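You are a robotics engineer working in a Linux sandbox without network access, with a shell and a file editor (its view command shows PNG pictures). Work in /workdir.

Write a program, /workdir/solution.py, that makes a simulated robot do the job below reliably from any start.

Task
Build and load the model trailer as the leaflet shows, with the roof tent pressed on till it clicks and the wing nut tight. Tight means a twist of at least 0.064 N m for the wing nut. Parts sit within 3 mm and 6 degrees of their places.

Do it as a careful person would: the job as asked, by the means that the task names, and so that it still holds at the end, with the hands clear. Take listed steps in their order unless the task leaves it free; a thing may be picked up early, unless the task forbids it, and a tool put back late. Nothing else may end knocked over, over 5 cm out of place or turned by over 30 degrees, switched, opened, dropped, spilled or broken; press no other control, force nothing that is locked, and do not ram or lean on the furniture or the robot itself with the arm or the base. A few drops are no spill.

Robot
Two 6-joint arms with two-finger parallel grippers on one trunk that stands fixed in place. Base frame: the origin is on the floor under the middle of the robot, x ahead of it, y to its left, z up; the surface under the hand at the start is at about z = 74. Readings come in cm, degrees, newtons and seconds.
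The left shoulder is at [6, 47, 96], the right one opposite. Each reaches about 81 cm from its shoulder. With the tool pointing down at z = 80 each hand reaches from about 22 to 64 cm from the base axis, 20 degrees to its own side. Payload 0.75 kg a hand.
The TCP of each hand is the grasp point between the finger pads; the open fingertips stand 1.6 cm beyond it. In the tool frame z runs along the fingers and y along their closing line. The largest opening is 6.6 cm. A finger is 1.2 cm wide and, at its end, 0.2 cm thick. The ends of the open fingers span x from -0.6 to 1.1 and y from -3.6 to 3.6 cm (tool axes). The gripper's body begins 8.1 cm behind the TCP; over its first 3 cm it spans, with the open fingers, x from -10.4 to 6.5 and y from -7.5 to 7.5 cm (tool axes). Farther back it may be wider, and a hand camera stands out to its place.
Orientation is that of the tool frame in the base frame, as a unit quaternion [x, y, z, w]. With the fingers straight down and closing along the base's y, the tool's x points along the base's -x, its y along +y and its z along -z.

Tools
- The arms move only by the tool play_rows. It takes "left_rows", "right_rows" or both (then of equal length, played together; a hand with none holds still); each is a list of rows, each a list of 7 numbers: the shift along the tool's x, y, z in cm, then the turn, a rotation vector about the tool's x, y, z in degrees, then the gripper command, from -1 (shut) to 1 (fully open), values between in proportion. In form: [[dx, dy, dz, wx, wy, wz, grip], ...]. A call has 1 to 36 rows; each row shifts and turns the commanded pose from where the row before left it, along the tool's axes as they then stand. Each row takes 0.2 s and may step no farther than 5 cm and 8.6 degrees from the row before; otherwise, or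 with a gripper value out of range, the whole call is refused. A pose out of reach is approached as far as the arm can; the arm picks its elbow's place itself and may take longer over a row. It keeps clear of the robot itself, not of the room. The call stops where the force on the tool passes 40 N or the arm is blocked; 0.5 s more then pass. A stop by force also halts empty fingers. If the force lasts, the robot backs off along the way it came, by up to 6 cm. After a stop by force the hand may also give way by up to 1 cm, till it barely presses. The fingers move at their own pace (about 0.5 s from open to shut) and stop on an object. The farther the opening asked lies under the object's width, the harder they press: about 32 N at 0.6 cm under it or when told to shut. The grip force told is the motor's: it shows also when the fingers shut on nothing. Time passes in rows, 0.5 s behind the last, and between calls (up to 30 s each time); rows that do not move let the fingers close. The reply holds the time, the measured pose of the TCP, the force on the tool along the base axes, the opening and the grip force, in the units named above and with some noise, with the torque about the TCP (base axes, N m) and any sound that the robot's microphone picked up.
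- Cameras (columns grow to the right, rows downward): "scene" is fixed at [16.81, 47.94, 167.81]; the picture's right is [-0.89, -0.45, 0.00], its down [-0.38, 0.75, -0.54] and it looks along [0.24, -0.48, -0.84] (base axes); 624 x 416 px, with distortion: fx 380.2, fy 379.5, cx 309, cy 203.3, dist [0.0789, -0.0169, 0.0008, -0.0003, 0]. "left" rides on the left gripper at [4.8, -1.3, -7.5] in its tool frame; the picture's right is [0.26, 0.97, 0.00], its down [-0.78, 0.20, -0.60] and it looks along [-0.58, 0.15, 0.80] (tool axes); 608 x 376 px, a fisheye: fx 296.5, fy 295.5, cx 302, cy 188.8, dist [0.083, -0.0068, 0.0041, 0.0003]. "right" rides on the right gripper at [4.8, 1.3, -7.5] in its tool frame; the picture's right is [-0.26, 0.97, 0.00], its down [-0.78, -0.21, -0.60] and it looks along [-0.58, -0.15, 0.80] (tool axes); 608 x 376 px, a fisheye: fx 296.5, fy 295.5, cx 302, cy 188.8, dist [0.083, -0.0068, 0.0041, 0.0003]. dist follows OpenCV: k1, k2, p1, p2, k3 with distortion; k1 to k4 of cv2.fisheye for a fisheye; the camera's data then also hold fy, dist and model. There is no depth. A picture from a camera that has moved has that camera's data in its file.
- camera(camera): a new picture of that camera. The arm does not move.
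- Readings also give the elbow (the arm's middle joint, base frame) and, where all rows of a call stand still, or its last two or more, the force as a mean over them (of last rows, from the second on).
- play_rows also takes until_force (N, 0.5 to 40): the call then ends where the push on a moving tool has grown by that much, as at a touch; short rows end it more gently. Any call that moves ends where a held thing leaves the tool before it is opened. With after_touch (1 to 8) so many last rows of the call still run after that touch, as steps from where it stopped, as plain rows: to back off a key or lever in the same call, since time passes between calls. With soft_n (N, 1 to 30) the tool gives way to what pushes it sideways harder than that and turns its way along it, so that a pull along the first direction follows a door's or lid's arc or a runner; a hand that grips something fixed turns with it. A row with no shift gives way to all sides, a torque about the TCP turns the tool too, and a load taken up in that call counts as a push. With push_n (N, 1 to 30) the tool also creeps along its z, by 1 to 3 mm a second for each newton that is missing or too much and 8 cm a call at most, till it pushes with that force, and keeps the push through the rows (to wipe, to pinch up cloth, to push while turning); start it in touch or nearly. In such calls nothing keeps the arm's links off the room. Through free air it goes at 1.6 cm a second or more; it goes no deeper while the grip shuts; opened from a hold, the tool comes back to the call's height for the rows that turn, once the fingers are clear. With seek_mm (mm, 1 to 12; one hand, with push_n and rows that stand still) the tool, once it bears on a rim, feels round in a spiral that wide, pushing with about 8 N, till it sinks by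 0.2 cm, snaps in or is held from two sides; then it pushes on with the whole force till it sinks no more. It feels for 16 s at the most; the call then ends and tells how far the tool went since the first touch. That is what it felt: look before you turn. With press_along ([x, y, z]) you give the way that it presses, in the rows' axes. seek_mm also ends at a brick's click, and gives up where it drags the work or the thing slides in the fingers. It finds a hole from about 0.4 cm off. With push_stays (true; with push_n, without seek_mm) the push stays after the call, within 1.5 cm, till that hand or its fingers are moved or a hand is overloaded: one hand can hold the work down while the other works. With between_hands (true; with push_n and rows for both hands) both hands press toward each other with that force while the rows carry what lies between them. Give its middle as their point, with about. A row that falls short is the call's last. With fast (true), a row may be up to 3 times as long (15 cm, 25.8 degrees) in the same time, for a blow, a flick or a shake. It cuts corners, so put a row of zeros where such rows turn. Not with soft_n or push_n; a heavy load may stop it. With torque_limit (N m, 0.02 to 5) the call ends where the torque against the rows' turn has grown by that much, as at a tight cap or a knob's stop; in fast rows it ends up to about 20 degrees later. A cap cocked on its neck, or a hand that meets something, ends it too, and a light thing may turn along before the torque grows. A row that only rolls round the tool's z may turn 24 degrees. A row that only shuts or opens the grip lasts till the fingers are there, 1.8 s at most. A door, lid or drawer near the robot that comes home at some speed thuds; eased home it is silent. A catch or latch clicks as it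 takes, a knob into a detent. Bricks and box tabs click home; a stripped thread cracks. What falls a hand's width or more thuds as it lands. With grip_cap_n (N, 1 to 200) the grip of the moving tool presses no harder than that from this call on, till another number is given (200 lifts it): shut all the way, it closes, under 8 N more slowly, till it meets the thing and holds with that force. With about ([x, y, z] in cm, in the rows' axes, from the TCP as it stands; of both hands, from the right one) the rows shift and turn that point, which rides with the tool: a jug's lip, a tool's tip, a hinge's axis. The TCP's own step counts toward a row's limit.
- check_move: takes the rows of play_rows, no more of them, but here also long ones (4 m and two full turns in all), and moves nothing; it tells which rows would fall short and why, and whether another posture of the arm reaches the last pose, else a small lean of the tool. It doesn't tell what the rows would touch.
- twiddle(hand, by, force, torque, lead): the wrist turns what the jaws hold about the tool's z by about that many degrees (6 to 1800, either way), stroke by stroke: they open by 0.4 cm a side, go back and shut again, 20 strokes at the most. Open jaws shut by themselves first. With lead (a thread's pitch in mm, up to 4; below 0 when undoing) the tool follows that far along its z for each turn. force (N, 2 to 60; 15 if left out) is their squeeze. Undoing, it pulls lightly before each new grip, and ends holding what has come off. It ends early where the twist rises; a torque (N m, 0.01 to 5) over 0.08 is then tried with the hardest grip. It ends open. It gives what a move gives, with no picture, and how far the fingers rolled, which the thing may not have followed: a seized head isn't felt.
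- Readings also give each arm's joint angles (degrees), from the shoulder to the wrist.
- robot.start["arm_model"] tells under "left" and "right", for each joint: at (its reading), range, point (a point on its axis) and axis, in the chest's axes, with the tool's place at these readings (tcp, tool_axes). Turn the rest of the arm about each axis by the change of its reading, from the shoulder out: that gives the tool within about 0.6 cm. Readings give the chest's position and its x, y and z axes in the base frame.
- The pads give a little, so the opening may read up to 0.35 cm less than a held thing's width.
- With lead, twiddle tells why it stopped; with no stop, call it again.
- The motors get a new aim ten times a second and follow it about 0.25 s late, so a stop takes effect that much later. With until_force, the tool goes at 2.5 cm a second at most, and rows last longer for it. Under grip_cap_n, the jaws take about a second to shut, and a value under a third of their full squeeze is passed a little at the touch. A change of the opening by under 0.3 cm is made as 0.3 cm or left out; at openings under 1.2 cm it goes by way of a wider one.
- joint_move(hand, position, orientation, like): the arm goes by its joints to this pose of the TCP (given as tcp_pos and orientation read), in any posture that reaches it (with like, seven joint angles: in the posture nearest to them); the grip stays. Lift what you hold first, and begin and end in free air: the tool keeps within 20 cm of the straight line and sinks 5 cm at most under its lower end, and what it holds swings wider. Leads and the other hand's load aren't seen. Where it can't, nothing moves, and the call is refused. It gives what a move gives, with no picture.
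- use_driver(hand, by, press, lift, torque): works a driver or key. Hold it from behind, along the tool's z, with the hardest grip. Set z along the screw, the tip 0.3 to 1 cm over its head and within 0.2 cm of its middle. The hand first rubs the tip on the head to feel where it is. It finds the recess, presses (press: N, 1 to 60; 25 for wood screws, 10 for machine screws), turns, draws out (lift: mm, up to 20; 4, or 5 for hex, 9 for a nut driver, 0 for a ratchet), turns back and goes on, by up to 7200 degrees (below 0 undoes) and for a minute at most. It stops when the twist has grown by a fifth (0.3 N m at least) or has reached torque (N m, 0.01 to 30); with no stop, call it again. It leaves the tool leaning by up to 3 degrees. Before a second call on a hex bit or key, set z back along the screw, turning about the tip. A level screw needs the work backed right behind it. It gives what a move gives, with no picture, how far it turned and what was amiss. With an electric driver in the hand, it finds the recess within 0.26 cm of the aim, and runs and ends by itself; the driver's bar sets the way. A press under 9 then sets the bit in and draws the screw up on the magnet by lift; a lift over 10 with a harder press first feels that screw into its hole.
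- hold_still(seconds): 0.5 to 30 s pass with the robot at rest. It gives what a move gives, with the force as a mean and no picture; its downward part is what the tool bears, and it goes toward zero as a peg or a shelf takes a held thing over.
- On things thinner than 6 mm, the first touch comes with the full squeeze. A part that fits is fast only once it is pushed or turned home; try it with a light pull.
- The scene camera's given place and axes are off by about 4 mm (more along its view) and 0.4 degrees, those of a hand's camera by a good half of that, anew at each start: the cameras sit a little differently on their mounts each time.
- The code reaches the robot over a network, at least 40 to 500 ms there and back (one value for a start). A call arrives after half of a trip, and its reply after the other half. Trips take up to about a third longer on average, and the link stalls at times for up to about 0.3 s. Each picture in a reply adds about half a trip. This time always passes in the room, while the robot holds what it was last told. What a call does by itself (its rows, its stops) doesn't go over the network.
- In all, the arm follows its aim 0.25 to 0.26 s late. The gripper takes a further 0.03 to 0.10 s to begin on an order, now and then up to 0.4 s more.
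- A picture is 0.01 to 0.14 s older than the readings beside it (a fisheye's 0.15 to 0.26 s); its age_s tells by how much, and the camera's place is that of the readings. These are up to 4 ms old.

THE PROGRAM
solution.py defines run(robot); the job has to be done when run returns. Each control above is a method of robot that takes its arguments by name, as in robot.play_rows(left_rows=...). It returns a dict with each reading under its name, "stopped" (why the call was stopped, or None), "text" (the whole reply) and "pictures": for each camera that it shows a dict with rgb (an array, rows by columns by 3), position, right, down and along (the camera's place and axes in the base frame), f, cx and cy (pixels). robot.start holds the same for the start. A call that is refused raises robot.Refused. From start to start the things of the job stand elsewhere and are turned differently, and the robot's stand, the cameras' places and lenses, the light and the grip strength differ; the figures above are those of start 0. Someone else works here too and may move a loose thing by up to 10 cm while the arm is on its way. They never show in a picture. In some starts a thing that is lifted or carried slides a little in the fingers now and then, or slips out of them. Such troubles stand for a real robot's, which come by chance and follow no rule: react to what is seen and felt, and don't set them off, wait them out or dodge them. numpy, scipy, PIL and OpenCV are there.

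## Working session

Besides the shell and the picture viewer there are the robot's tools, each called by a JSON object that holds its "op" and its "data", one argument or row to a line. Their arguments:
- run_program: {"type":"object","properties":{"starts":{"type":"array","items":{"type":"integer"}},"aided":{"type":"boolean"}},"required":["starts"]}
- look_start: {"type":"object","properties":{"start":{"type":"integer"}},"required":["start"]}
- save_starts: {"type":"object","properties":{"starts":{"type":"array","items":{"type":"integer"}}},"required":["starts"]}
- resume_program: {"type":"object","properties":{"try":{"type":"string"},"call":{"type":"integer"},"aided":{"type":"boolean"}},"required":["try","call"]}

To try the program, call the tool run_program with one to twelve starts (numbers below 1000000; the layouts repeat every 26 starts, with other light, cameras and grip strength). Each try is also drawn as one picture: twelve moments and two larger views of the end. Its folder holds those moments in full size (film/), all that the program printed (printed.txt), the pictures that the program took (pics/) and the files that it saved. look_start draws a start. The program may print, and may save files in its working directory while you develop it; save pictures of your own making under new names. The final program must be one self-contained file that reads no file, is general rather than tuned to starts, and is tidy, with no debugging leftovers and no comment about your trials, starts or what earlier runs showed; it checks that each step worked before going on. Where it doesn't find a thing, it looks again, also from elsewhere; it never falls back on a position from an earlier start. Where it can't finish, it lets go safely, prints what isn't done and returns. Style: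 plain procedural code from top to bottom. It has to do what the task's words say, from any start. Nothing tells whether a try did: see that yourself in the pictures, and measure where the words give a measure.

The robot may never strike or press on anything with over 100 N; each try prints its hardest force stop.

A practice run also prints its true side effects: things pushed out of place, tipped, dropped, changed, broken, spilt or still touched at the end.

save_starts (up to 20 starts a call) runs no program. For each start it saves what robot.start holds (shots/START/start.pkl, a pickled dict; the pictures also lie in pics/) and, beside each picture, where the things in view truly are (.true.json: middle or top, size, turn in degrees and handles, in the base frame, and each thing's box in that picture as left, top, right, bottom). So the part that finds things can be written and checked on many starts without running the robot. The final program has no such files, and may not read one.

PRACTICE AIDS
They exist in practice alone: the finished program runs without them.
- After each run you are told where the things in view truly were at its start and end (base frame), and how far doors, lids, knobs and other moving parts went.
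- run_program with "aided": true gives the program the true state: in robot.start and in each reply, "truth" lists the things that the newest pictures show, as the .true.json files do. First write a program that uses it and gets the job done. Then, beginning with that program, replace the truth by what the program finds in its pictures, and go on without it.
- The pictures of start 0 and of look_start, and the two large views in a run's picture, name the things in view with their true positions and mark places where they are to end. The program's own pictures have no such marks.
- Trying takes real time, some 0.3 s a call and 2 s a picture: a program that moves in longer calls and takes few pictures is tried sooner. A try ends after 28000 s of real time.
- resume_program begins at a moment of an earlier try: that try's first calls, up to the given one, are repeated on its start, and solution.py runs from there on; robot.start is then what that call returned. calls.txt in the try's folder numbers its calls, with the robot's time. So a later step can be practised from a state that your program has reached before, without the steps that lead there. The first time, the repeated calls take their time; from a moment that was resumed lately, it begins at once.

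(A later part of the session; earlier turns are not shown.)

{"op": "run_program", "data": {
  "starts": [170,171,172,173,174,175,176,177,178,179,180,181]
}}

```text
start 170: the program ran to its end; ended at 2166 s after 1131 calls; force stops 0; side effects: none; picture: runs/031_start170/film.png
truly, at the start (base frame, cm): model water tank middle [57.0, 30.2, 76.8], turned -90.0 degrees; model cool box middle [64.6, 25.5, 76.3], turned 123.0 degrees; model tool chest middle [57.0, 15.4, 76.4], turned -90.0 degrees; model gas bottle middle [49.0, 18.2, 77.1], turned -90.0 degrees; model fuel can middle [29.6, 36.0, 76.7], turned 89.0 degrees; model mudguard middle [41.5, 27.7, 76.0], turned -90.0 degrees; long side panel middle [33.5, 4.2, 77.0], turned -90.0 degrees; short end panel middle [38.0, -34.3, 77.0], turned -90.0 degrees; rack hoop middle [47.8, -32.3, 79.8], turned -90.0 degrees; model fuel can middle [48.8, 36.8, 76.2], turned 178.0 degrees; model mudguard middle [34.5, 27.7, 76.0], turned -90.0 degrees; long side panel middle [33.5, -16.8, 77.0], turned -90.0 degrees; short end panel middle [33.0, -34.3, 77.0], turned -90.0 degrees; rack hoop middle [43.0, -32.3, 79.8], turned -90.0 degrees; roof rack middle [56.5, -35.8, 77.6], turned -90.0 degrees; trailer spare wheel middle [40.5, 17.7, 76.1], turned -90.0 degrees
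truly, at the end (base frame, cm): model water tank middle [46.2, -8.6, 83.0], turned -89.0 degrees; model cool box middle [46.3, -14.2, 82.8], turned 91.0 degrees; model tool chest middle [46.4, -19.8, 82.6], turned -89.0 degrees; model gas bottle middle [46.1, 0.8, 82.7], turned -103.0 degrees; model fuel can middle [43.5, -1.6, 82.7], turned -89.0 degrees; model mudguard middle [54.3, -15.1, 80.4], turned 91.0 degrees; long side panel middle [40.8, -14.4, 81.9], turned -89.0 degrees; short end panel middle [46.2, -4.8, 81.9], turned 0.0 degrees; rack hoop middle [46.2, -4.8, 84.7], turned -179.0 degrees; model fuel can middle [48.9, -1.5, 82.7], turned -89.0 degrees; model mudguard middle [38.4, -15.3, 80.4], turned 91.0 degrees; long side panel middle [51.9, -14.2, 81.9], turned -89.0 degrees; short end panel middle [46.5, -23.6, 81.9], turned -179.0 degrees; rack hoop middle [46.5, -23.6, 84.7], turned 1.0 degrees; roof rack middle [46.4, -14.2, 90.2], turned -90.0 degrees; trailer spare wheel middle [46.4, -19.4, 90.1], turned 89.0 degrees
began 19:21:59
The trailer is built: the tent clicked and the wing nut is tight.
ended 20:15:31 calls 1131 real 3212 in robot 2509 cpu 330

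start 171: the program ran to its end; ended at 3424 s after 1676 calls; force stops 0; side effects: none; picture: runs/031_start171/film.png
truly, at the start (base frame, cm): model water tank middle [74.7, 34.2, 76.4], turned -9.0 degrees; model cool box middle [67.0, 27.7, 76.6], turned -90.0 degrees; model tool chest middle [67.0, 20.4, 76.4], turned -90.0 degrees; model gas bottle middle [59.0, 23.2, 77.1], turned -90.0 degrees; model fuel can middle [59.2, 42.1, 76.2], turned 127.0 degrees; model mudguard middle [51.5, 32.7, 76.0], turned -90.0 degrees; long side panel middle [43.5, 9.2, 77.0], turned -90.0 degrees; short end panel middle [48.0, -29.3, 77.0], turned -90.0 degrees; rack hoop middle [57.8, -27.3, 79.8], turned -90.0 degrees; model fuel can middle [45.0, 24.6, 77.1], turned 80.0 degrees; model mudguard middle [43.6, 34.4, 76.0], turned -81.0 degrees; long side panel middle [43.5, -11.8, 77.0], turned -90.0 degrees; short end panel middle [43.0, -29.3, 77.0], turned -90.0 degrees; rack hoop middle [53.0, -27.3, 79.8], turned -90.0 degrees; roof rack middle [66.5, -30.8, 77.6], turned -90.0 degrees; trailer spare wheel middle [50.5, 22.7, 76.1], turned -90.0 degrees
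truly, at the end (base frame, cm): model water tank middle [53.5, -4.0, 83.0], turned -90.0 degrees; model cool box middle [53.6, -9.4, 82.8], turned -90.0 degrees; model tool chest middle [53.6, -15.0, 82.6], turned 90.0 degrees; model gas bottle middle [53.5, 5.4, 82.7], turned -89.0 degrees; model fuel can middle [50.8, 3.1, 82.7], turned 90.0 degrees; model mudguard middle [61.6, -10.5, 80.4], turned -90.0 degrees; long side panel middle [47.9, -9.5, 81.9], turned -91.0 degrees; short end panel middle [53.5, -0.1, 81.9], turned -180.0 degrees; rack hoop middle [53.5, -18.9, 84.7], turned 180.0 degrees; model fuel can middle [56.2, 3.1, 82.7], turned -90.0 degrees; model mudguard middle [45.6, -10.5, 80.4], turned 90.0 degrees; long side panel middle [59.1, -9.5, 81.9], turned -90.0 degrees; short end panel middle [53.5, -18.9, 81.9], turned 0.0 degrees; rack hoop middle [53.5, -0.1, 84.7], turned -180.0 degrees; roof rack middle [66.6, -30.8, 77.6], turned -90.0 degrees; trailer spare wheel middle [50.5, 22.7, 76.1], turned -90.0 degrees
began 19:23:25
Not done: rack, wheel, tent, nut
ended 20:39:14 calls 1676 real 4549 in robot 3554 cpu 619

start 172: the program ran to its end; ended at 2808 s after 1444 calls; force stops 0; side effects: none; picture: runs/031_start172/film.png
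truly, at the start (base frame, cm): model water tank middle [71.3, 20.8, 75.9], turned -179.0 degrees; model cool box middle [68.6, 29.8, 76.4], turned -119.0 degrees; model tool chest middle [62.0, 15.4, 76.4], turned -90.0 degrees; model gas bottle middle [54.0, 18.2, 77.1], turned -90.0 degrees; model fuel can middle [54.0, 30.7, 77.1], turned -90.0 degrees; model mudguard middle [47.7, 35.5, 75.6], turned -51.0 degrees; long side panel middle [38.5, 4.2, 77.0], turned -90.0 degrees; short end panel middle [43.0, -34.3, 77.0], turned -90.0 degrees; rack hoop middle [52.8, -32.3, 79.8], turned -90.0 degrees; model fuel can middle [54.0, 23.9, 77.1], turned -90.0 degrees; model mudguard middle [39.5, 27.7, 76.0], turned -90.0 degrees; long side panel middle [38.5, -16.8, 77.0], turned -90.0 degrees; short end panel middle [38.0, -34.3, 77.0], turned -90.0 degrees; rack hoop middle [48.0, -32.3, 79.8], turned -90.0 degrees; roof rack middle [61.5, -35.8, 77.6], turned -90.0 degrees; trailer spare wheel middle [32.9, 27.3, 75.8], turned 21.0 degrees
truly, at the end (base frame, cm): model water tank middle [49.7, -8.9, 83.0], turned -88.0 degrees; model cool box middle [49.7, -14.5, 82.8], turned 90.0 degrees; model tool chest middle [49.7, -20.1, 82.6], turned -90.0 degrees; model gas bottle middle [49.7, 0.5, 82.7], turned -105.0 degrees; model fuel can middle [46.9, -1.8, 82.7], turned 90.0 degrees; model mudguard middle [41.7, -15.5, 80.4], turned -90.0 degrees; long side panel middle [44.1, -14.5, 81.9], turned -90.0 degrees; short end panel middle [49.7, -5.1, 81.9], turned 180.0 degrees; rack hoop middle [49.7, -23.9, 84.7], turned 0.0 degrees; model fuel can middle [52.4, -1.8, 82.7], turned -89.0 degrees; model mudguard middle [57.7, -15.5, 80.4], turned 90.0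 degrees; long side panel middle [55.3, -14.5, 81.9], turned -90.0 degrees; short end panel middle [49.6, -23.9, 81.9], turned 180.0 degrees; rack hoop middle [49.7, -5.2, 84.7], turned 0.0 degrees; roof rack middle [49.7, -14.6, 90.2], turned -91.0 degrees; trailer spare wheel middle [49.7, -19.8, 90.1], turned -148.0 degrees
began 19:22:44
The trailer is built: the tent clicked and the wing nut is tight.
ended 20:27:19 calls 1444 real 3875 in robot 3083 cpu 367

start 173: the program ran to its end; ended at 2382 s after 1169 calls; force stops 0; side effects: trailer rack on the floor; trailer wheel on the floor; trailer tent on the floor; picture: runs/031_start173/film.png
truly, at the start (base frame, cm): model water tank middle [57.0, 35.2, 76.8], turned -90.0 degrees; model cool box middle [57.0, 27.7, 76.6], turned -90.0 degrees; model tool chest middle [57.0, 20.4, 76.4], turned -90.0 degrees; model gas bottle middle [49.1, 36.7, 77.1], turned 173.0 degrees; model fuel can middle [41.1, 35.5, 77.1], turned -180.0 degrees; model mudguard middle [46.6, 41.7, 75.1], turned -175.0 degrees; long side panel middle [33.5, 9.2, 77.0], turned -90.0 degrees; short end panel middle [38.0, -29.3, 77.0], turned -90.0 degrees; rack hoop middle [47.8, -27.3, 79.8], turned -90.0 degrees; model fuel can middle [49.0, 28.9, 77.1], turned -90.0 degrees; model mudguard middle [28.3, 36.9, 75.5], turned -96.0 degrees; long side panel middle [33.5, -11.8, 77.0], turned -90.0 degrees; short end panel middle [33.0, -29.3, 77.0], turned -90.0 degrees; rack hoop middle [43.0, -27.3, 79.8], turned -90.0 degrees; roof rack middle [56.5, -30.8, 77.6], turned -90.0 degrees; trailer spare wheel middle [40.5, 22.7, 76.1], turned -90.0 degrees
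truly, at the end (base frame, cm): model water tank middle [46.3, -3.7, 83.0], turned 92.0 degrees; model cool box middle [46.4, -9.3, 82.8], turned 90.0 degrees; model tool chest middle [46.4, -14.9, 82.6], turned -90.0 degrees; model gas bottle middle [46.3, 5.7, 82.7], turned -108.0 degrees; model fuel can middle [43.6, 3.5, 82.7], turned -89.0 degrees; model mudguard middle [54.4, -10.2, 80.4], turned 91.0 degrees; long side panel middle [40.8, -9.3, 81.9], turned -89.0 degrees; short end panel middle [46.3, 0.1, 81.9], turned -179.0 degrees; rack hoop middle [46.3, 0.1, 84.7], turned -180.0 degrees; model fuel can middle [49.0, 3.4, 82.7], turned -90.0 degrees; model mudguard middle [38.4, -10.3, 80.4], turned 91.0 degrees; long side panel middle [52.0, -9.2, 81.9], turned 91.0 degrees; short end panel middle [46.5, -18.7, 81.9], turned -180.0 degrees; rack hoop middle [46.5, -18.7, 84.7], turned -179.0 degrees; roof rack middle [25.9, 26.9, 1.7], turned -5.0 degrees; trailer spare wheel middle [31.1, 26.5, 1.6], turned -100.0 degrees
began 19:22:40
Not done: nut
ended 20:18:26 calls 1169 real 3347 in robot 2547 cpu 379

start 174: the program ran to its end; ended at 2469 s after 1345 calls; force stops 0; side effects: none; picture: runs/031_start174/film.png
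truly, at the start (base frame, cm): model water tank middle [62.0, 25.2, 76.8], turned -90.0 degrees; model cool box middle [71.8, 20.8, 75.7], turned 151.0 degrees; model tool chest middle [62.0, 10.4, 76.4], turned -90.0 degrees; model gas bottle middle [45.6, 32.0, 76.2], turned -44.0 degrees; model fuel can middle [51.6, 29.1, 77.1], turned 42.0 degrees; model mudguard middle [46.5, 22.7, 76.0], turned -90.0 degrees; long side panel middle [38.5, -0.8, 77.0], turned -90.0 degrees; short end panel middle [43.0, -39.3, 77.0], turned -90.0 degrees; rack hoop middle [52.8, -37.3, 79.8], turned -90.0 degrees; model fuel can middle [54.0, 18.9, 77.1], turned -90.0 degrees; model mudguard middle [36.7, 21.7, 75.6], turned 156.0 degrees; long side panel middle [38.5, -21.8, 77.0], turned -90.0 degrees; short end panel middle [38.0, -39.3, 77.0], turned -90.0 degrees; rack hoop middle [48.0, -37.3, 79.8], turned -90.0 degrees; roof rack middle [61.5, -40.8, 77.6], turned -90.0 degrees; trailer spare wheel middle [45.5, 12.7, 76.1], turned -90.0 degrees
truly, at the end (base frame, cm): model water tank middle [51.5, -13.4, 83.0], turned 92.0 degrees; model cool box middle [51.6, -18.9, 82.8], turned 92.0 degrees; model tool chest middle [51.8, -24.5, 82.6], turned -88.0 degrees; model gas bottle middle [51.3, -4.0, 82.7], turned 168.0 degrees; model fuel can middle [48.6, -6.3, 82.7], turned -87.0 degrees; model mudguard middle [59.6, -19.7, 80.4], turned -89.0 degrees; long side panel middle [46.0, -19.1, 81.9], turned -88.0 degrees; short end panel middle [51.3, -9.6, 81.9], turned -179.0 degrees; rack hoop middle [51.4, -9.6, 84.7], turned 1.0 degrees; model fuel can middle [53.9, -6.3, 82.7], turned -89.0 degrees; model mudguard middle [43.6, -20.2, 80.4], turned -88.0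 degrees; long side panel middle [57.2, -18.8, 81.9], turned 92.0 degrees; short end panel middle [51.8, -28.3, 81.9], turned 1.0 degrees; rack hoop middle [51.8, -28.4, 84.7], turned 1.0 degrees; roof rack middle [51.6, -18.9, 90.2], turned -89.0 degrees; trailer spare wheel middle [51.7, -24.2, 90.1], turned 91.0 degrees
began 19:23:29
The trailer is built: the tent clicked and the wing nut is tight.
ended 20:21:16 calls 1345 real 3468 in robot 2691 cpu 361

start 175: the program ran to its end; ended at 2833 s after 1734 calls; force stops 0; side effects: none; picture: runs/031_start175/film.png
truly, at the start (base frame, cm): model water tank middle [57.0, 25.2, 76.8], turned -90.0 degrees; model cool box middle [66.7, 19.8, 75.7], turned 134.0 degrees; model tool chest middle [57.0, 10.4, 76.4], turned -90.0 degrees; model gas bottle middle [49.0, 13.2, 77.1], turned -90.0 degrees; model fuel can middle [39.6, 31.3, 76.2], turned -174.0 degrees; model mudguard middle [49.3, 31.2, 75.6], turned 71.0 degrees; long side panel middle [33.5, -0.8, 77.0], turned -90.0 degrees; short end panel middle [38.0, -39.3, 77.0], turned -90.0 degrees; rack hoop middle [47.8, -37.3, 79.8], turned -90.0 degrees; model fuel can middle [42.0, 26.2, 77.1], turned 83.0 degrees; model mudguard middle [34.1, 27.7, 75.6], turned 96.0 degrees; long side panel middle [33.5, -21.8, 77.0], turned -90.0 degrees; short end panel middle [33.0, -39.3, 77.0], turned -90.0 degrees; rack hoop middle [43.0, -37.3, 79.8], turned -90.0 degrees; roof rack middle [56.5, -40.8, 77.6], turned -90.0 degrees; trailer spare wheel middle [40.5, 12.7, 76.1], turned -90.0 degrees
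truly, at the end (base frame, cm): model water tank middle [49.5, -11.0, 83.2], turned -89.0 degrees; model cool box middle [49.9, -17.0, 82.8], turned 93.0 degrees; model tool chest middle [50.3, -22.6, 82.6], turned 93.0 degrees; model gas bottle middle [49.0, -2.1, 82.7], turned 167.0 degrees; model fuel can middle [46.4, -4.6, 82.7], turned -86.0 degrees; long side panel middle [44.0, -16.6, 81.7], turned -77.0 degrees; short end panel middle [49.3, -7.7, 81.9], turned -177.0 degrees; rack hoop middle [47.9, -37.2, 79.8], turned -90.0 degrees; model fuel can middle [51.9, -4.3, 82.7], turned -87.0 degrees; model mudguard middle [41.8, -18.6, 80.6], turned 93.0 degrees; long side panel middle [55.5, -16.7, 81.9], turned 93.0 degrees; short end panel middle [50.4, -26.4, 81.9], turned -177.0 degrees; rack hoop middle [43.1, -37.2, 79.8], turned -90.0 degrees; roof rack middle [56.5, -40.8, 77.6], turned -90.0 degrees; trailer spare wheel middle [40.5, 12.7, 76.1], turned -90.0 degrees; wing nut middle [28.5, 12.1, 74.8], turned -176.0 degrees
began 19:21:58
Not done: tank, side, hoop, hoop, rack, wheel, tent, nut
ended 20:38:04 calls 1734 real 4566 in robot 3682 cpu 472

start 176: the program ran to its end; ended at 2347 s after 1111 calls; force stops 0; side effects: none; picture: runs/031_start176/film.png
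truly, at the start (base frame, cm): model water tank middle [69.8, 34.8, 76.5], turned -87.0 degrees; model cool box middle [69.4, 21.6, 76.2], turned -173.0 degrees; model tool chest middle [62.0, 20.4, 76.4], turned -90.0 degrees; model gas bottle middle [54.0, 23.2, 77.1], turned -90.0 degrees; model fuel can middle [51.1, 36.5, 77.1], turned 118.0 degrees; model mudguard middle [46.5, 32.7, 76.0], turned -90.0 degrees; long side panel middle [38.5, 9.2, 77.0], turned -90.0 degrees; short end panel middle [43.0, -29.3, 77.0], turned -90.0 degrees; rack hoop middle [52.8, -27.3, 79.8], turned -90.0 degrees; model fuel can middle [54.0, 28.9, 77.1], turned -90.0 degrees; model mudguard middle [37.4, 38.6, 75.6], turned -142.0 degrees; long side panel middle [38.5, -11.8, 77.0], turned -90.0 degrees; short end panel middle [38.0, -29.3, 77.0], turned -90.0 degrees; rack hoop middle [48.0, -27.3, 79.8], turned -90.0 degrees; roof rack middle [61.5, -30.8, 77.6], turned -90.0 degrees; trailer spare wheel middle [45.5, 22.7, 76.1], turned -90.0 degrees
truly, at the end (base frame, cm): model water tank middle [50.0, -4.0, 83.0], turned -90.0 degrees; model cool box middle [50.0, -9.5, 82.8], turned 90.0 degrees; model tool chest middle [49.9, -15.1, 82.6], turned -90.0 degrees; model gas bottle middle [50.0, 5.5, 82.7], turned -104.0 degrees; model fuel can middle [47.3, 3.3, 82.7], turned 90.0 degrees; model mudguard middle [57.9, -10.5, 80.4], turned -90.0 degrees; long side panel middle [44.4, -9.5, 81.9], turned -90.0 degrees; short end panel middle [50.0, -0.1, 81.9], turned -180.0 degrees; rack hoop middle [49.9, -18.9, 84.7], turned -180.0 degrees; model fuel can middle [52.6, 3.2, 82.7], turned -91.0 degrees; model mudguard middle [41.9, -10.5, 80.4], turned 90.0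 degrees; long side panel middle [55.6, -9.5, 81.9], turned -90.0 degrees; short end panel middle [49.9, -18.9, 81.9], turned -180.0 degrees; rack hoop middle [50.0, -0.1, 84.7], turned 0.0 degrees; roof rack middle [50.0, -9.5, 90.2], turned -91.0 degrees; trailer spare wheel middle [49.9, -14.7, 90.1], turned 149.0 degrees
began 19:23:35
The trailer is built: the tent clicked and the wing nut is tight.
ended 20:17:12 calls 1111 real 3218 in robot 2521 cpu 315

start 177: the program ran to its end; ended at 2286 s after 1084 calls; force stops 0; side effects: none; picture: runs/031_start177/film.png
truly, at the start (base frame, cm): model water tank middle [57.0, 35.2, 76.8], turned -90.0 degrees; model cool box middle [64.9, 24.8, 76.2], turned 86.0 degrees; model tool chest middle [64.3, 16.2, 76.0], turned -6.0 degrees; model gas bottle middle [34.9, 28.4, 77.1], turned 146.0 degrees; model fuel can middle [48.1, 42.9, 74.8], turned -141.0 degrees; model mudguard middle [41.5, 32.7, 76.0], turned -90.0 degrees; long side panel middle [33.5, 9.2, 77.0], turned -90.0 degrees; short end panel middle [38.0, -29.3, 77.0], turned -90.0 degrees; rack hoop middle [47.8, -27.3, 79.8], turned -90.0 degrees; model fuel can middle [40.4, 41.7, 76.2], turned -32.0 degrees; model mudguard middle [31.5, 39.4, 75.6], turned 147.0 degrees; long side panel middle [33.5, -11.8, 77.0], turned -90.0 degrees; short end panel middle [33.0, -29.3, 77.0], turned -90.0 degrees; rack hoop middle [43.0, -27.3, 79.8], turned -90.0 degrees; roof rack middle [56.5, -30.8, 77.6], turned -90.0 degrees; trailer spare wheel middle [40.5, 22.7, 76.1], turned -90.0 degrees
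truly, at the end (base frame, cm): model water tank middle [46.4, -3.6, 83.0], turned 92.0 degrees; model cool box middle [46.4, -9.1, 82.8], turned -90.0 degrees; model tool chest middle [46.5, -14.7, 82.6], turned -89.0 degrees; model gas bottle middle [46.3, 5.8, 82.7], turned -107.0 degrees; model fuel can middle [49.1, 3.5, 82.7], turned 90.0 degrees; model mudguard middle [54.5, -10.0, 80.4], turned -89.0 degrees; long side panel middle [40.9, -9.2, 81.9], turned -90.0 degrees; short end panel middle [46.3, 0.3, 81.9], turned -179.0 degrees; rack hoop middle [46.3, 0.3, 84.7], turned 0.0 degrees; model fuel can middle [43.7, 3.6, 82.7], turned 91.0 degrees; model mudguard middle [38.5, -10.2, 80.4], turned -89.0 degrees; long side panel middle [52.0, -9.0, 81.9], turned 91.0 degrees; short end panel middle [46.5, -18.6, 81.9], turned -180.0 degrees; rack hoop middle [46.5, -18.6, 84.7], turned -179.0 degrees; roof rack middle [46.4, -9.2, 90.2], turned -90.0 degrees; trailer spare wheel middle [46.4, -14.3, 90.1], turned 151.0 degrees
began 19:22:43
The trailer is built: the tent clicked and the wing nut is tight.
ended 20:16:59 calls 1084 real 3256 in robot 2495 cpu 330

start 178: the program ran to its end; ended at 2334 s after 1289 calls; force stops 0; side effects: none; picture: runs/031_start178/film.png
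truly, at the start (base frame, cm): model water tank middle [57.0, 35.2, 76.8], turned -90.0 degrees; model cool box middle [66.8, 26.4, 75.7], turned -7.0 degrees; model tool chest middle [57.0, 20.4, 76.4], turned -90.0 degrees; model gas bottle middle [49.0, 23.2, 77.1], turned -90.0 degrees; model fuel can middle [30.7, 40.9, 76.7], turned 67.0 degrees; model mudguard middle [46.5, 39.6, 75.6], turned -23.0 degrees; long side panel middle [33.5, 9.2, 77.0], turned -90.0 degrees; short end panel middle [38.0, -29.3, 77.0], turned -90.0 degrees; rack hoop middle [47.8, -27.3, 79.8], turned -90.0 degrees; model fuel can middle [49.0, 28.9, 77.1], turned -90.0 degrees; model mudguard middle [28.4, 27.2, 75.6], turned 99.0 degrees; long side panel middle [33.5, -11.8, 77.0], turned -90.0 degrees; short end panel middle [33.0, -29.3, 77.0], turned -90.0 degrees; rack hoop middle [43.0, -27.3, 79.8], turned -90.0 degrees; roof rack middle [56.5, -30.8, 77.6], turned -90.0 degrees; trailer spare wheel middle [40.5, 22.7, 76.1], turned -90.0 degrees
truly, at the end (base frame, cm): model water tank middle [46.4, -3.8, 83.0], turned 90.0 degrees; model cool box middle [46.3, -9.3, 82.8], turned 91.0 degrees; model tool chest middle [46.5, -15.0, 82.6], turned -90.0 degrees; model gas bottle middle [46.3, 5.5, 82.7], turned 0.0 degrees; model fuel can middle [43.6, 3.3, 82.7], turned -89.0 degrees; model mudguard middle [38.4, -10.4, 80.4], turned 91.0 degrees; long side panel middle [40.8, -9.4, 81.9], turned -89.0 degrees; short end panel middle [46.3, 0.0, 81.9], turned -179.0 degrees; rack hoop middle [46.3, 0.0, 84.7], turned 0.0 degrees; model fuel can middle [48.9, 3.3, 82.7], turned 90.0 degrees; model mudguard middle [54.4, -10.3, 80.4], turned 91.0 degrees; long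 side panel middle [52.0, -9.3, 81.9], turned -89.0 degrees; short end panel middle [46.5, -18.8, 81.9], turned -180.0 degrees; rack hoop middle [46.4, -18.8, 84.7], turned -180.0 degrees; roof rack middle [46.4, -9.4, 90.2], turned -90.0 degrees; trailer spare wheel middle [46.4, -14.6, 90.1], turned 162.0 degrees
began 19:21:58
The trailer is built: the tent clicked and the wing nut is tight.
ended 20:21:32 calls 1289 real 3574 in robot 2812 cpu 361

start 179: the program ran to its end; ended at 2296 s after 1243 calls; force stops 0; side effects: none; picture: runs/031_start179/film.png
truly, at the start (base frame, cm): model water tank middle [69.3, 24.6, 76.6], turned 138.0 degrees; model cool box middle [70.4, 15.7, 76.2], turned 72.0 degrees; model tool chest middle [62.0, 10.4, 76.4], turned -90.0 degrees; model gas bottle middle [47.1, 32.0, 76.2], turned 84.0 degrees; model fuel can middle [52.2, 28.6, 77.1], turned -49.0 degrees; model mudguard middle [46.5, 22.7, 76.0], turned -90.0 degrees; long side panel middle [38.5, -0.8, 77.0], turned -90.0 degrees; short end panel middle [43.0, -39.3, 77.0], turned -90.0 degrees; rack hoop middle [52.8, -37.3, 79.8], turned -90.0 degrees; model fuel can middle [54.0, 18.9, 77.1], turned -90.0 degrees; model mudguard middle [38.1, 28.0, 75.6], turned -70.0 degrees; long side panel middle [38.5, -21.8, 77.0], turned -90.0 degrees; short end panel middle [38.0, -39.3, 77.0], turned -90.0 degrees; rack hoop middle [48.0, -37.3, 79.8], turned -90.0 degrees; roof rack middle [61.5, -40.8, 77.6], turned -90.0 degrees; trailer spare wheel middle [45.5, 12.7, 76.1], turned -90.0 degrees
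truly, at the end (base frame, cm): model water tank middle [51.4, -13.6, 83.0], turned -89.0 degrees; model cool box middle [51.6, -19.1, 82.8], turned -89.0 degrees; model tool chest middle [51.7, -24.7, 82.6], turned 91.0 degrees; model gas bottle middle [51.2, -4.3, 82.7], turned 136.0 degrees; model fuel can middle [48.6, -6.6, 82.7], turned -89.0 degrees; model mudguard middle [59.5, -20.0, 80.4], turned -89.0 degrees; long side panel middle [45.9, -19.4, 81.9], turned -89.0 degrees; short end panel middle [51.4, -9.8, 81.9], turned 1.0 degrees; rack hoop middle [51.4, -9.8, 84.7], turned 1.0 degrees; model fuel can middle [54.0, -6.4, 82.7], turned 91.0 degrees; model mudguard middle [43.5, -20.4, 80.4], turned -89.0 degrees; long side panel middle [57.1, -19.1, 81.9], turned 91.0 degrees; short end panel middle [51.7, -28.6, 81.9], turned -179.0 degrees; rack hoop middle [51.7, -28.6, 84.7], turned 1.0 degrees; roof rack middle [51.5, -19.2, 90.2], turned -89.0 degrees; trailer spare wheel middle [51.6, -24.5, 90.1], turned 91.0 degrees
began 19:21:58
The trailer is built: the tent clicked and the wing nut is tight.
ended 20:18:57 calls 1243 real 3419 in robot 2696 cpu 341

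start 180: the program ran to its end; ended at 1975 s after 1062 calls; force stops 0; side effects: none; picture: runs/031_start180/film.png
truly, at the start (base frame, cm): model water tank middle [66.8, 33.0, 75.9], turned 123.0 degrees; model cool box middle [57.0, 27.7, 76.6], turned -90.0 degrees; model tool chest middle [57.0, 20.4, 76.4], turned -90.0 degrees; model gas bottle middle [49.0, 23.2, 77.1], turned -90.0 degrees; model fuel can middle [49.0, 35.7, 77.1], turned -90.0 degrees; model mudguard middle [46.3, 42.0, 75.1], turned 12.0 degrees; long side panel middle [33.5, 9.2, 77.0], turned -90.0 degrees; short end panel middle [38.0, -29.3, 77.0], turned -90.0 degrees; rack hoop middle [47.8, -27.3, 79.8], turned -90.0 degrees; model fuel can middle [49.0, 28.9, 77.1], turned -90.0 degrees; model mudguard middle [33.5, 40.1, 75.6], turned 20.0 degrees; long side panel middle [33.5, -11.8, 77.0], turned -90.0 degrees; short end panel middle [33.0, -29.3, 77.0], turned -90.0 degrees; rack hoop middle [43.0, -27.3, 79.8], turned -90.0 degrees; roof rack middle [56.5, -30.8, 77.6], turned -90.0 degrees; trailer spare wheel middle [30.8, 25.0, 76.1], turned -175.0 degrees
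truly, at the end (base frame, cm): model water tank middle [46.2, -4.0, 83.0], turned 90.0 degrees; model cool box middle [46.3, -9.5, 82.8], turned -90.0 degrees; model tool chest middle [46.3, -15.1, 82.6], turned -90.0 degrees; model gas bottle middle [46.1, 5.5, 82.7], turned 76.0 degrees; model fuel can middle [43.4, 3.1, 82.7], turned 90.0 degrees; model mudguard middle [54.3, -10.4, 80.4], turned -90.0 degrees; long side panel middle [40.6, -9.6, 81.9], turned -90.0 degrees; short end panel middle [46.2, -0.2, 81.9], turned -179.0 degrees; rack hoop middle [46.2, -0.1, 84.7], turned 0.0 degrees; model fuel can middle [48.8, 3.2, 82.7], turned -90.0 degrees; model mudguard middle [38.2, -10.6, 80.4], turned 90.0 degrees; long side panel middle [51.8, -9.5, 81.9], turned -89.0 degrees; short end panel middle [46.3, -19.0, 81.9], turned -180.0 degrees; rack hoop middle [46.2, -18.9, 84.7], turned -180.0 degrees; roof rack middle [46.2, -9.5, 90.2], turned -90.0 degrees; trailer spare wheel middle [46.2, -14.8, 90.1], turned 21.0 degrees
began 19:22:42
The trailer is built: the tent clicked and the wing nut is tight.
ended 20:11:53 calls 1062 real 2951 in robot 2266 cpu 315

start 181: the program ran to its end; ended at 2450 s after 1391 calls; force stops 0; side effects: none; picture: runs/031_start181/film.png
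truly, at the start (base frame, cm): model water tank middle [57.0, 35.2, 76.8], turned -90.0 degrees; model cool box middle [66.4, 28.1, 75.7], turned -88.0 degrees; model tool chest middle [57.0, 20.4, 76.4], turned -90.0 degrees; model gas bottle middle [26.5, 30.4, 75.1], turned 102.0 degrees; model fuel can middle [35.3, 42.2, 76.2], turned -94.0 degrees; model mudguard middle [41.5, 32.7, 76.0], turned -90.0 degrees; long side panel middle [33.5, 9.2, 77.0], turned -90.0 degrees; short end panel middle [38.0, -29.3, 77.0], turned -90.0 degrees; rack hoop middle [47.8, -27.3, 79.8], turned -90.0 degrees; model fuel can middle [48.8, 35.8, 77.1], turned 172.0 degrees; model mudguard middle [34.5, 32.7, 76.0], turned -90.0 degrees; long side panel middle [33.5, -11.8, 77.0], turned -90.0 degrees; short end panel middle [33.0, -29.3, 77.0], turned -90.0 degrees; rack hoop middle [43.0, -27.3, 79.8], turned -90.0 degrees; roof rack middle [56.5, -30.8, 77.6], turned -90.0 degrees; trailer spare wheel middle [40.5, 22.7, 76.1], turned -90.0 degrees
truly, at the end (base frame, cm): model water tank middle [46.3, -3.8, 83.0], turned 92.0 degrees; model cool box middle [46.4, -9.4, 82.8], turned 91.0 degrees; model tool chest middle [46.6, -14.9, 82.6], turned -89.0 degrees; model gas bottle middle [46.2, 5.6, 82.7], turned 140.0 degrees; model fuel can middle [43.5, 3.3, 82.7], turned 91.0 degrees; model mudguard middle [54.5, -10.2, 80.4], turned -89.0 degrees; long side panel middle [40.8, -9.5, 81.9], turned -89.0 degrees; short end panel middle [46.2, 0.0, 81.9], turned -178.0 degrees; rack hoop middle [46.3, 0.0, 84.7], turned 1.0 degrees; model fuel can middle [48.8, 3.4, 82.7], turned -89.0 degrees; model mudguard middle [38.5, -10.6, 80.4], turned -89.0 degrees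; long side panel middle [52.0, -9.2, 81.9], turned 92.0 degrees; short end panel middle [46.6, -18.8, 81.9], turned -179.0 degrees; rack hoop middle [46.6, -18.8, 84.7], turned -179.0 degrees; roof rack middle [46.4, -9.4, 90.2], turned -89.0 degrees; trailer spare wheel middle [46.5, -14.6, 90.1], turned 107.0 degrees
began 19:23:34
The trailer is built: the tent clicked and the wing nut is tight.
ended 20:23:01 calls 1391 real 3567 in robot 2760 cpu 388
```

```bash
cd /workdir; cp -r src dev/src_v8; awk '/CHECKPOINT 16 /,0' runs/031_start173/trace.txt | grep -v "   trailer\|    carrier" | cut -c1-200 | head -150
```

```text
[952] CHECKPOINT 16 time 1864.20 real 2701.52
[952]   plan 0.41 [0] 0
[952] MOVE tent 1 right True 5.18 lean 20.71 10.00 [0.62 0.   2.67] [46.52 -5.54 88.81] 1864.20
[954]    sight tent 1 0.86 122.11 [ 0.01  0.31  0.2   0.89 -0.61 -0.14]
[957]    sight tent 1 0.83 123.23 [-0.05 -0.02  0.04  0.23  0.34 -0.01]
[961]    in [ 0.15  0.04  0.09 -0.24  0.42 -0.26]
[962]    shut 5.08 5.18 29.90
[965]    load tent 1 0.80 118.33 [-0.01 -0.   -0.07 -0.92  0.47  0.08]
[968]    load tent 1 0.85 125.47 [ 0.    0.   -0.01 -0.24 -0.13 -0.31]
[968]   over 0.80 [ 0.1  -0.05  0.52  0.21 -0.39  0.31]
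[970]   ready 0 0.07 [-0.06  0.02  0.65  0.09 -0.19  0.08]
[971]   lowered 0.25 [ 0.   -0.08  0.18 -0.45  0.12 -0.28] [11.1, 11.1, 3.2]
[972]   lowered -0.15 [-0.06 -0.04  0.17 -0.23  0.28  0.09] [6.5, 6.5, 2.0]
[973]    load tent 1 0.86 126.24 [-0.01  0.    0.01  0.11 -0.2   0.15]
[973]   in? 0.08 0.17 [ 0.05  0.04  0.14 -0.59  0.05 -0.19]
[974]   pressing 0.60 0 [6.4, 6.8, 7.3]
[975]   pressing 0.95 0 [7.0, 6.6, 9.0]
[976]   pressing 1.30 0 [6.9, 6.1, 10.9]
[977]   pressing 1.65 0 [3.7, 3.2, 11.4]
[978]   pressing 2.00 1 [3.0, 3.1, 12.2]
[979]   pressing 2.35 1 [2.0, 0.8, 15.6]
[980]   pressing 2.70 1 [1.7, 1.5, 17.8]
[981]   pressed 3.05 1 [0.2, -0.6, 19.0]
[986] CHECKPOINT 17 time 1916.10 real 2761.57
[986]   plan 2.90 [2, 0] 0
[986] MOVE nut 1 left False 3.02 lean 0.51 0.00 [-0.   -0.1   2.11] [26.78  0.27 73.92] 1916.10
[989]    sight nut 1 0.87 52.52 [-0.   -0.02 -0.05  1.33 -0.08  0.37]
[992]    sight nut 1 0.83 59.13 [ 0.03 -0.09  0.04  0.1   0.11  0.14]
[994]    in [-0.08  0.01  0.04 -0.23  0.09 -0.22]
[995]    shut 2.89 3.02 29.80
[998]    load nut 1 0.79 58.72 [ 0.04 -0.   -0.08  1.19  0.25  0.11]
[1000]    down [ 0.14 -0.12  0.31 -0.08 -0.14  0.12]
[1004]   plan 0.30 [0] 0
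[1004] MOVE nut 1 right True 3.02 lean 0.00 0.00 [-0.   -0.1   2.11] [ 46.51 -14.12  91.46] 1954.80
[1007]    sight nut 1 0.79 53.47 [ 0.18  0.05 -0.08  0.09 -0.08  0.3 ]
[1010]    sight nut 1 0.78 59.97 [ 0.05 -0.06 -0.04 -0.08  0.   -0.25]
[1012]    in [-0.07  0.07  0.04  0.02  0.01 -0.18]
[1013]    shut 2.89 3.02 30.00
[1017]    load nut 1 0.73 52.19 [0.06 0.02 0.06 0.04 0.54 0.27]
[1020]    load nut 1 0.61 43.55 [-0.01 -0.01  0.02  0.12  0.31  0.08]
[1020]   over 1.23 [-0.05 -0.13  1.59  0.45  1.    0.01]
[1032]   ready 4 0.08 [ 0.07  0.06  1.25  0.    0.09 -0.21]
[1033]   lowered 0.69 [-0.17  0.11  1.19  0.93  0.6  -0.06] [5.4, 3.8, 15.3]
[1034]    load nut 1 0.82 58.79 [-0.04  0.01 -0.   -1.46  0.06  0.39]
[1034]   in? 0.14 0.97 [-0.09  0.11  0.97  1.05 -0.59  0.  ]
[1034]   MISSED nut 1 False
[1037]   POST 42 5.56 0.0 [ 0.55 -0.55 -0.63] 18.23
[1040]    load nut 1 0.74 53.09 [ 0.01 -0.01  0.    0.21  0.47 -0.18]
[1041]    across True 0.65 14.78 [-0.11 -0.13 -0.65  2.97 -3.23  0.56]
[1041]   over 1.23 [-0.07 -0.02  0.63  3.88 -4.34  1.09]
[1046]   ready 1 0.06 [ 0.01 -0.06  1.01 -0.09 -0.04  0.33]
[1047]   lowered 0.69 [-0.08 -0.01  0.89  0.17  0.01  0.28] [9.6, 6.7, 2.1]
[1048]   lowered 0.30 [-0.1  -0.08  0.53  0.06  0.05 -0.49] [-1.3, -0.6, 4.0]
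[1049]    load nut 1 0.69 50.55 [ 0.13  0.13 -0.62 -0.66  4.97  0.43]
[1050]   in? 0.21 1.09 [ 0.09  0.19  1.09  4.98 -0.67 -1.24]
[1050]   MISSED nut 1 False
[1053]    load nut 1 0.70 52.44 [ 0.03  0.   -0.03  0.15  1.61  0.35]
[1054]   over 1.23 [-0.06  0.    1.26  1.41  0.14 -0.79]
[1058]   ready 1 0.05 [-0.   -0.05  1.04 -0.17  0.09 -0.  ]
[1059]   lowered 0.69 [-0.18 -0.11  0.9   0.27  0.1  -0.27] [10.4, 9.2, 3.8]
[1060]   lowered 0.30 [-0.19 -0.13  0.64  0.25  0.19 -0.51] [0.7, 1.3, 6.1]
[1061]    load nut 1 0.76 54.85 [ 0.07 -0.01 -0.04  1.17 11.6   0.8 ]
[1062]   in? 0.22 0.65 [-0.21  0.04  0.65 11.71  1.25 -2.53]
[1062]   MISSED nut 1 False
[1066]    load nut 1 0.75 54.20 [ 0.08  0.02 -0.11  0.04  8.35  0.85]
[1067]    across True 0.60 12.04 [-0.16  0.18 -0.16  0.26 -2.47  1.17]
[1067]   over 1.23 [-0.21 -0.21  0.93  7.96 -2.06 -0.23]
[1067]   TOO FAR
[1067]   MISSED nut 1 None
[1070]   POST 84 5.11 0.09094233156776856 [-0.25 -0.93 -0.26] 13.66
[1074]    load nut 1 0.71 50.49 [-0.18  0.15 -0.06  1.96  5.14 -0.55]
[1075]   over 1.23 [ 1.04 -1.52  1.26  4.83  2.01 -0.92]
[1075]   TOO FAR
[1075]   MISSED nut 1 None
[1077] INSERT FAILED
[1079] NOTE play_rows []
[1080] NOTE play_rows []
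[1080]    LOST nut 1 1.16 2.89 [26.81 -1.3  80.77]
[1087]    try nut 1 [-0.01  0.    1.  ] 3 0.15 [-21.12   6.44  -0.82  -0.54   0.16 179.52]
[1087]    try nut 1 [-0.01  0.    1.  ] 1 0.23 [ -3.93   0.87  -0.01   0.59   0.43 -82.04]
[1087]    try nut 1 [-0.01 -0.    1.  ] 1 0.17 [ -8.49  37.93  -0.01  -0.62  -0.05 170.6 ]
[1087]    try nut 1 [-0.01 -0.02  1.  ] 1 0.28 [ -21.34    7.53   -0.88    0.21    1.44 -117.69]
[1087]    try nut 1 [-0.   -0.01  1.  ] 2 0.24 [ -8.01  -4.97   0.02  -0.19   0.32 -80.54]
[1087]    try nut 1 [-0. -0.  1.] 1 0.17 [-11.13  34.56  -0.    -0.05   0.09 -59.8 ]
[1087]    try nut 1 [ 0. -0.  1.] 1 0.11 [-11.72  30.47   0.02  -0.15   0.1  -79.28]
[1087]    try nut 1 [-0.01  0.    1.  ] 1 0.15 [ -8.52  37.18   0.07  -1.03   0.47 170.89]
[1087]    try nut 1 [-0.    0.02  1.  ] 1 0.30 [-16.33  24.55  -0.01   1.31  -0.89 -87.21]
[1087]    try nut 1 [-0.01 -0.01  1.  ] 2 0.27 [  -4.9   -20.19    0.04    0.06    0.86 -103.15]
[1087]    try nut 1 [-0. -0.  1.] 1 0.16 [-21.47  29.52  -0.85  -0.1    0.19 -59.03]
[1087]    try nut 1 [0. 1. 0.] 3 0.11 [-20.98   4.1   -0.22  50.46 -92.49 -92.25]
[1087]    try nut 1 [0. 1. 0.] 1 0.18 [-4.64  0.82  0.64 64.36 76.31 76.62]
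[1087]    try nut 1 [0. 1. 0.] 1 0.12 [-7.96 39.99  0.63 58.74 83.55 83.68]
[1087]    try nut 1 [ 0.  1. -0.] 1 0.17 [-22.38   7.6   -0.23  66.39  74.02  74.12]
[1087]    comb nut 1 16 3 0.10 0.02 [ 23.39   4.6   74.6   11.64 124.62 102.01]
[1087]    comb nut 1 16 3 0.24 0.04 [ 23.63   4.97  74.58  12.69 123.88 101.71]
[1087]    comb nut 1 16 3 0.16 0.10 [23.21  4.25 74.52 75.54 72.64 49.81]
[1087]    comb nut 1 16 3 0.27 0.20 [23.37  3.95 74.42 63.75 87.78 64.89]
[1087]    comb nut 1 16 2 0.21 0.04 [ 34.69 -14.57  76.57  81.15 137.29  71.27]
[1087]    comb nut 1 16 2 0.25 0.72 [  36.75  -11.2    77.16  129.45 -122.54   -3.07]
[1087]    comb nut 1 16 3 0.17 0.03 [ 33.61  -3.93  76.16 -80.05 139.42 -36.97]
[1087]    comb nut 1 16 3 0.24 0.06 [ 33.95   3.5   76.66  89.8  -62.07 -65.76]
[1087]    comb nut 1 16 3 0.18 0.02 [33.27  3.99 76.69 91.47 43.01 19.83]
[1087]    comb nut 1 16 3 0.16 0.21 [ 33.09  -5.49  76.57  52.57 126.17  87.24]
[1087]    comb nut 1 16 3 0.16 0.09 [ 34.12   1.52  75.28  76.4  -36.98 -85.46]
[1087]    comb nut 1 16 3 0.14 0.03 [  33.99    1.57   76.23 -156.03   26.85   -5.61]
[1087]    comb nut 1 16 3 0.28 0.19 [22.6   4.07 74.43 65.29 85.23 62.49]
[1087]    comb nut 1 16 3 0.01 0.01 [  38.52    5.8    75.45   51.58 -113.47 -101.26]
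[1087]    comb nut 1 16 3 0.13 0.04 [ 22.82   5.28  74.58  48.98 101.29  77.69]
[1087]    comb nut 1 16 3 0.02 0.00 [ 38.43   6.64  75.91 -49.82 149.13 -56.5 ]
[1087]    comb nut 1 6 3 0.12 0.07 [23.24  3.82 74.54 66.69 83.9  60.15]
[1087]    comb nut 1 6 3 0.10 0.02 [23.47  3.56 74.59 64.5  85.09 61.86]
[1087]    comb nut 1 6 3 0.24 0.00 [ 23.58   4.94  74.61  12.52 124.19 101.01]
[1087]    comb nut 1 6 3 0.26 0.01 [ 33.92   3.44  76.71  89.5  -63.27 -66.17]
[1087]    comb nut 1 6 2 0.17 0.02 [ 34.67 -14.61  76.53  86.61 136.63  66.46]
[1087]    comb nut 1 6 3 0.19 0.00 [33.23  3.99 76.71 91.99 42.74 19.86]
[1087]    comb nut 1 3 3 0.08 0.02 [22.79  4.11 74.6  65.42 85.69 61.86]
[1087]    comb nut 1 3 3 0.12 0.00 [23.35  3.76 74.61 62.7  87.76 64.37]
[1087]    comb nut 1 3 3 0.20 0.01 [ 33.88   3.41  76.71  89.32 -63.38 -66.29]
[1087]    comb nut 1 2 3 0.08 0.02 [22.79  4.11 74.6  65.42 85.69 61.86]
[1087]    comb nut 1 2 3 0.12 0.00 [23.35  3.76 74.61 62.7  87.76 64.37]
[1087] SEARCH nut 1 [26.91 -1.82 74.77] 0.40 False
[1094]    try nut 1 [-0.01  0.    1.  ] 3 0.15 [-21.12   6.44  -0.82  -0.54   0.16 179.52]
[1094]    try nut 1 [-0.01  0.    1.  ] 1 0.23 [ -3.93   0.87  -0.01   0.59   0.43 -82.04]
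[1094]    try nut 1 [-0.01  0.    1.  ] 2 0.24 [14.69 28.61 -0.01 -0.36  0.45 81.29]
[1094]    try nut 1 [-0. -0.  1.] 3 0.18 [ 3.33 31.64 -0.01 -0.31 -0.13 90.34]
[1094]    try nut 1 [-0.   -0.01  1.  ] 2 0.24 [ -8.01  -4.97   0.02  -0.19   0.32 -80.54]
[1094]    try nut 1 [ 0.01 -0.    1.  ] 3 0.15 [ -10.33   13.63   -0.     -0.73   -0.11 -159.93]
[1094]    try nut 1 [ 0. -0.  1.] 2 0.12 [-21.93   8.44  -0.82   0.01  -0.23 179.79]
[1094]    try nut 1 [-0.   -0.01  1.  ] 3 0.20 [ 0.89 33.04 -0.01 -0.27 -0.2  90.21]
[1094]    try nut 1 [-0.  0.  1.] 1 0.25 [  -4.2     4.51   -0.01    0.23   -0.19 -139.97]
[1094]    try nut 1 [0. 0. 1.] 2 0.16 [12.56 29.87  0.    0.03  0.   79.94]
[1094]    try nut 1 [-0.01 -0.01  1.  ] 2 0.27 [  -4.9   -20.19    0.04    0.06    0.86 -103.15]
[1094]    try nut 1 [0. 1. 0.] 3 0.11 [-20.98   4.1   -0.22  50.46 -92.49 -92.25]
[1094]    try nut 1 [0. 1. 0.] 1 0.18 [-4.64  0.82  0.64 64.36 76.31 76.62]
[1094]    try nut 1 [-0.  1.  0.] 2 0.16 [ 13.39  27.16   0.64   0.47 126.55 127.08]
[1094]    try nut 1 [0. 1. 0.] 3 0.07 [ 3.35 32.97  0.62 83.7  38.85 39.03]
[1094] SEARCH nut 1 [35.98 30.25 74.77] 0.40 False
[1100]    try nut 1 [-0.01 -0.    1.  ] 3 0.19 [ -9.31  13.     0.03   0.38   0.47 -78.66]
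[1100]    try nut 1 [ 0. -0.  1.] 3 0.12 [   0.13   38.17    0.     -0.26    0.21 -111.05]
[1100]    try nut 1 [0.01 0.   1.  ] 1 0.25 [  0.65   9.72  -0.02   0.37  -0.13 121.44]
[1100]    try nut 1 [-0. -0.  1.] 2 0.17 [ 0.89 32.91 -0.01 -0.25 -0.08 90.34]
[1100]    try nut 1 [0.   0.01 1.  ] 2 0.29 [-10.51  19.05  -0.     0.19  -0.45 -96.84]
[1100]    try nut 1 [0. 0. 1.] 2 0.27 [-13.03  18.16  -0.01   0.03  -0.09 -99.99]
[1100]    try nut 1 [-0.28  0.11  0.95] 1 0.23 [14.64 10.13  0.22  3.28 17.47 19.67]
[1100]    try nut 1 [0. 1. 0.] 3 0.12 [  -8.19   14.43    0.65   20.21 -116.25 -116.34]
[1100]    try nut 1 [-0.  1.  0.] 3 0.26 [  0.55  40.52   0.63  76.95 -55.39 -55.75]
[1100]    try nut 1 [0. 1. 0.] 1 0.14 [-0.23 10.43  0.64 85.98 31.16 31.38]
[1100] SEARCH nut 1 [57.98 30.27 74.77] 0.40 False
[1107]    try nut 1 [ 0.01 -0.    1.  ] 3 0.24 [ -2.09   4.42   0.03  -0.7   -0.46 -96.71]
[1107]    try nut 1 [-0. -0.  1.] 1 0.27 [ -5.16 -19.57   0.    -0.     0.02 -79.66]
```

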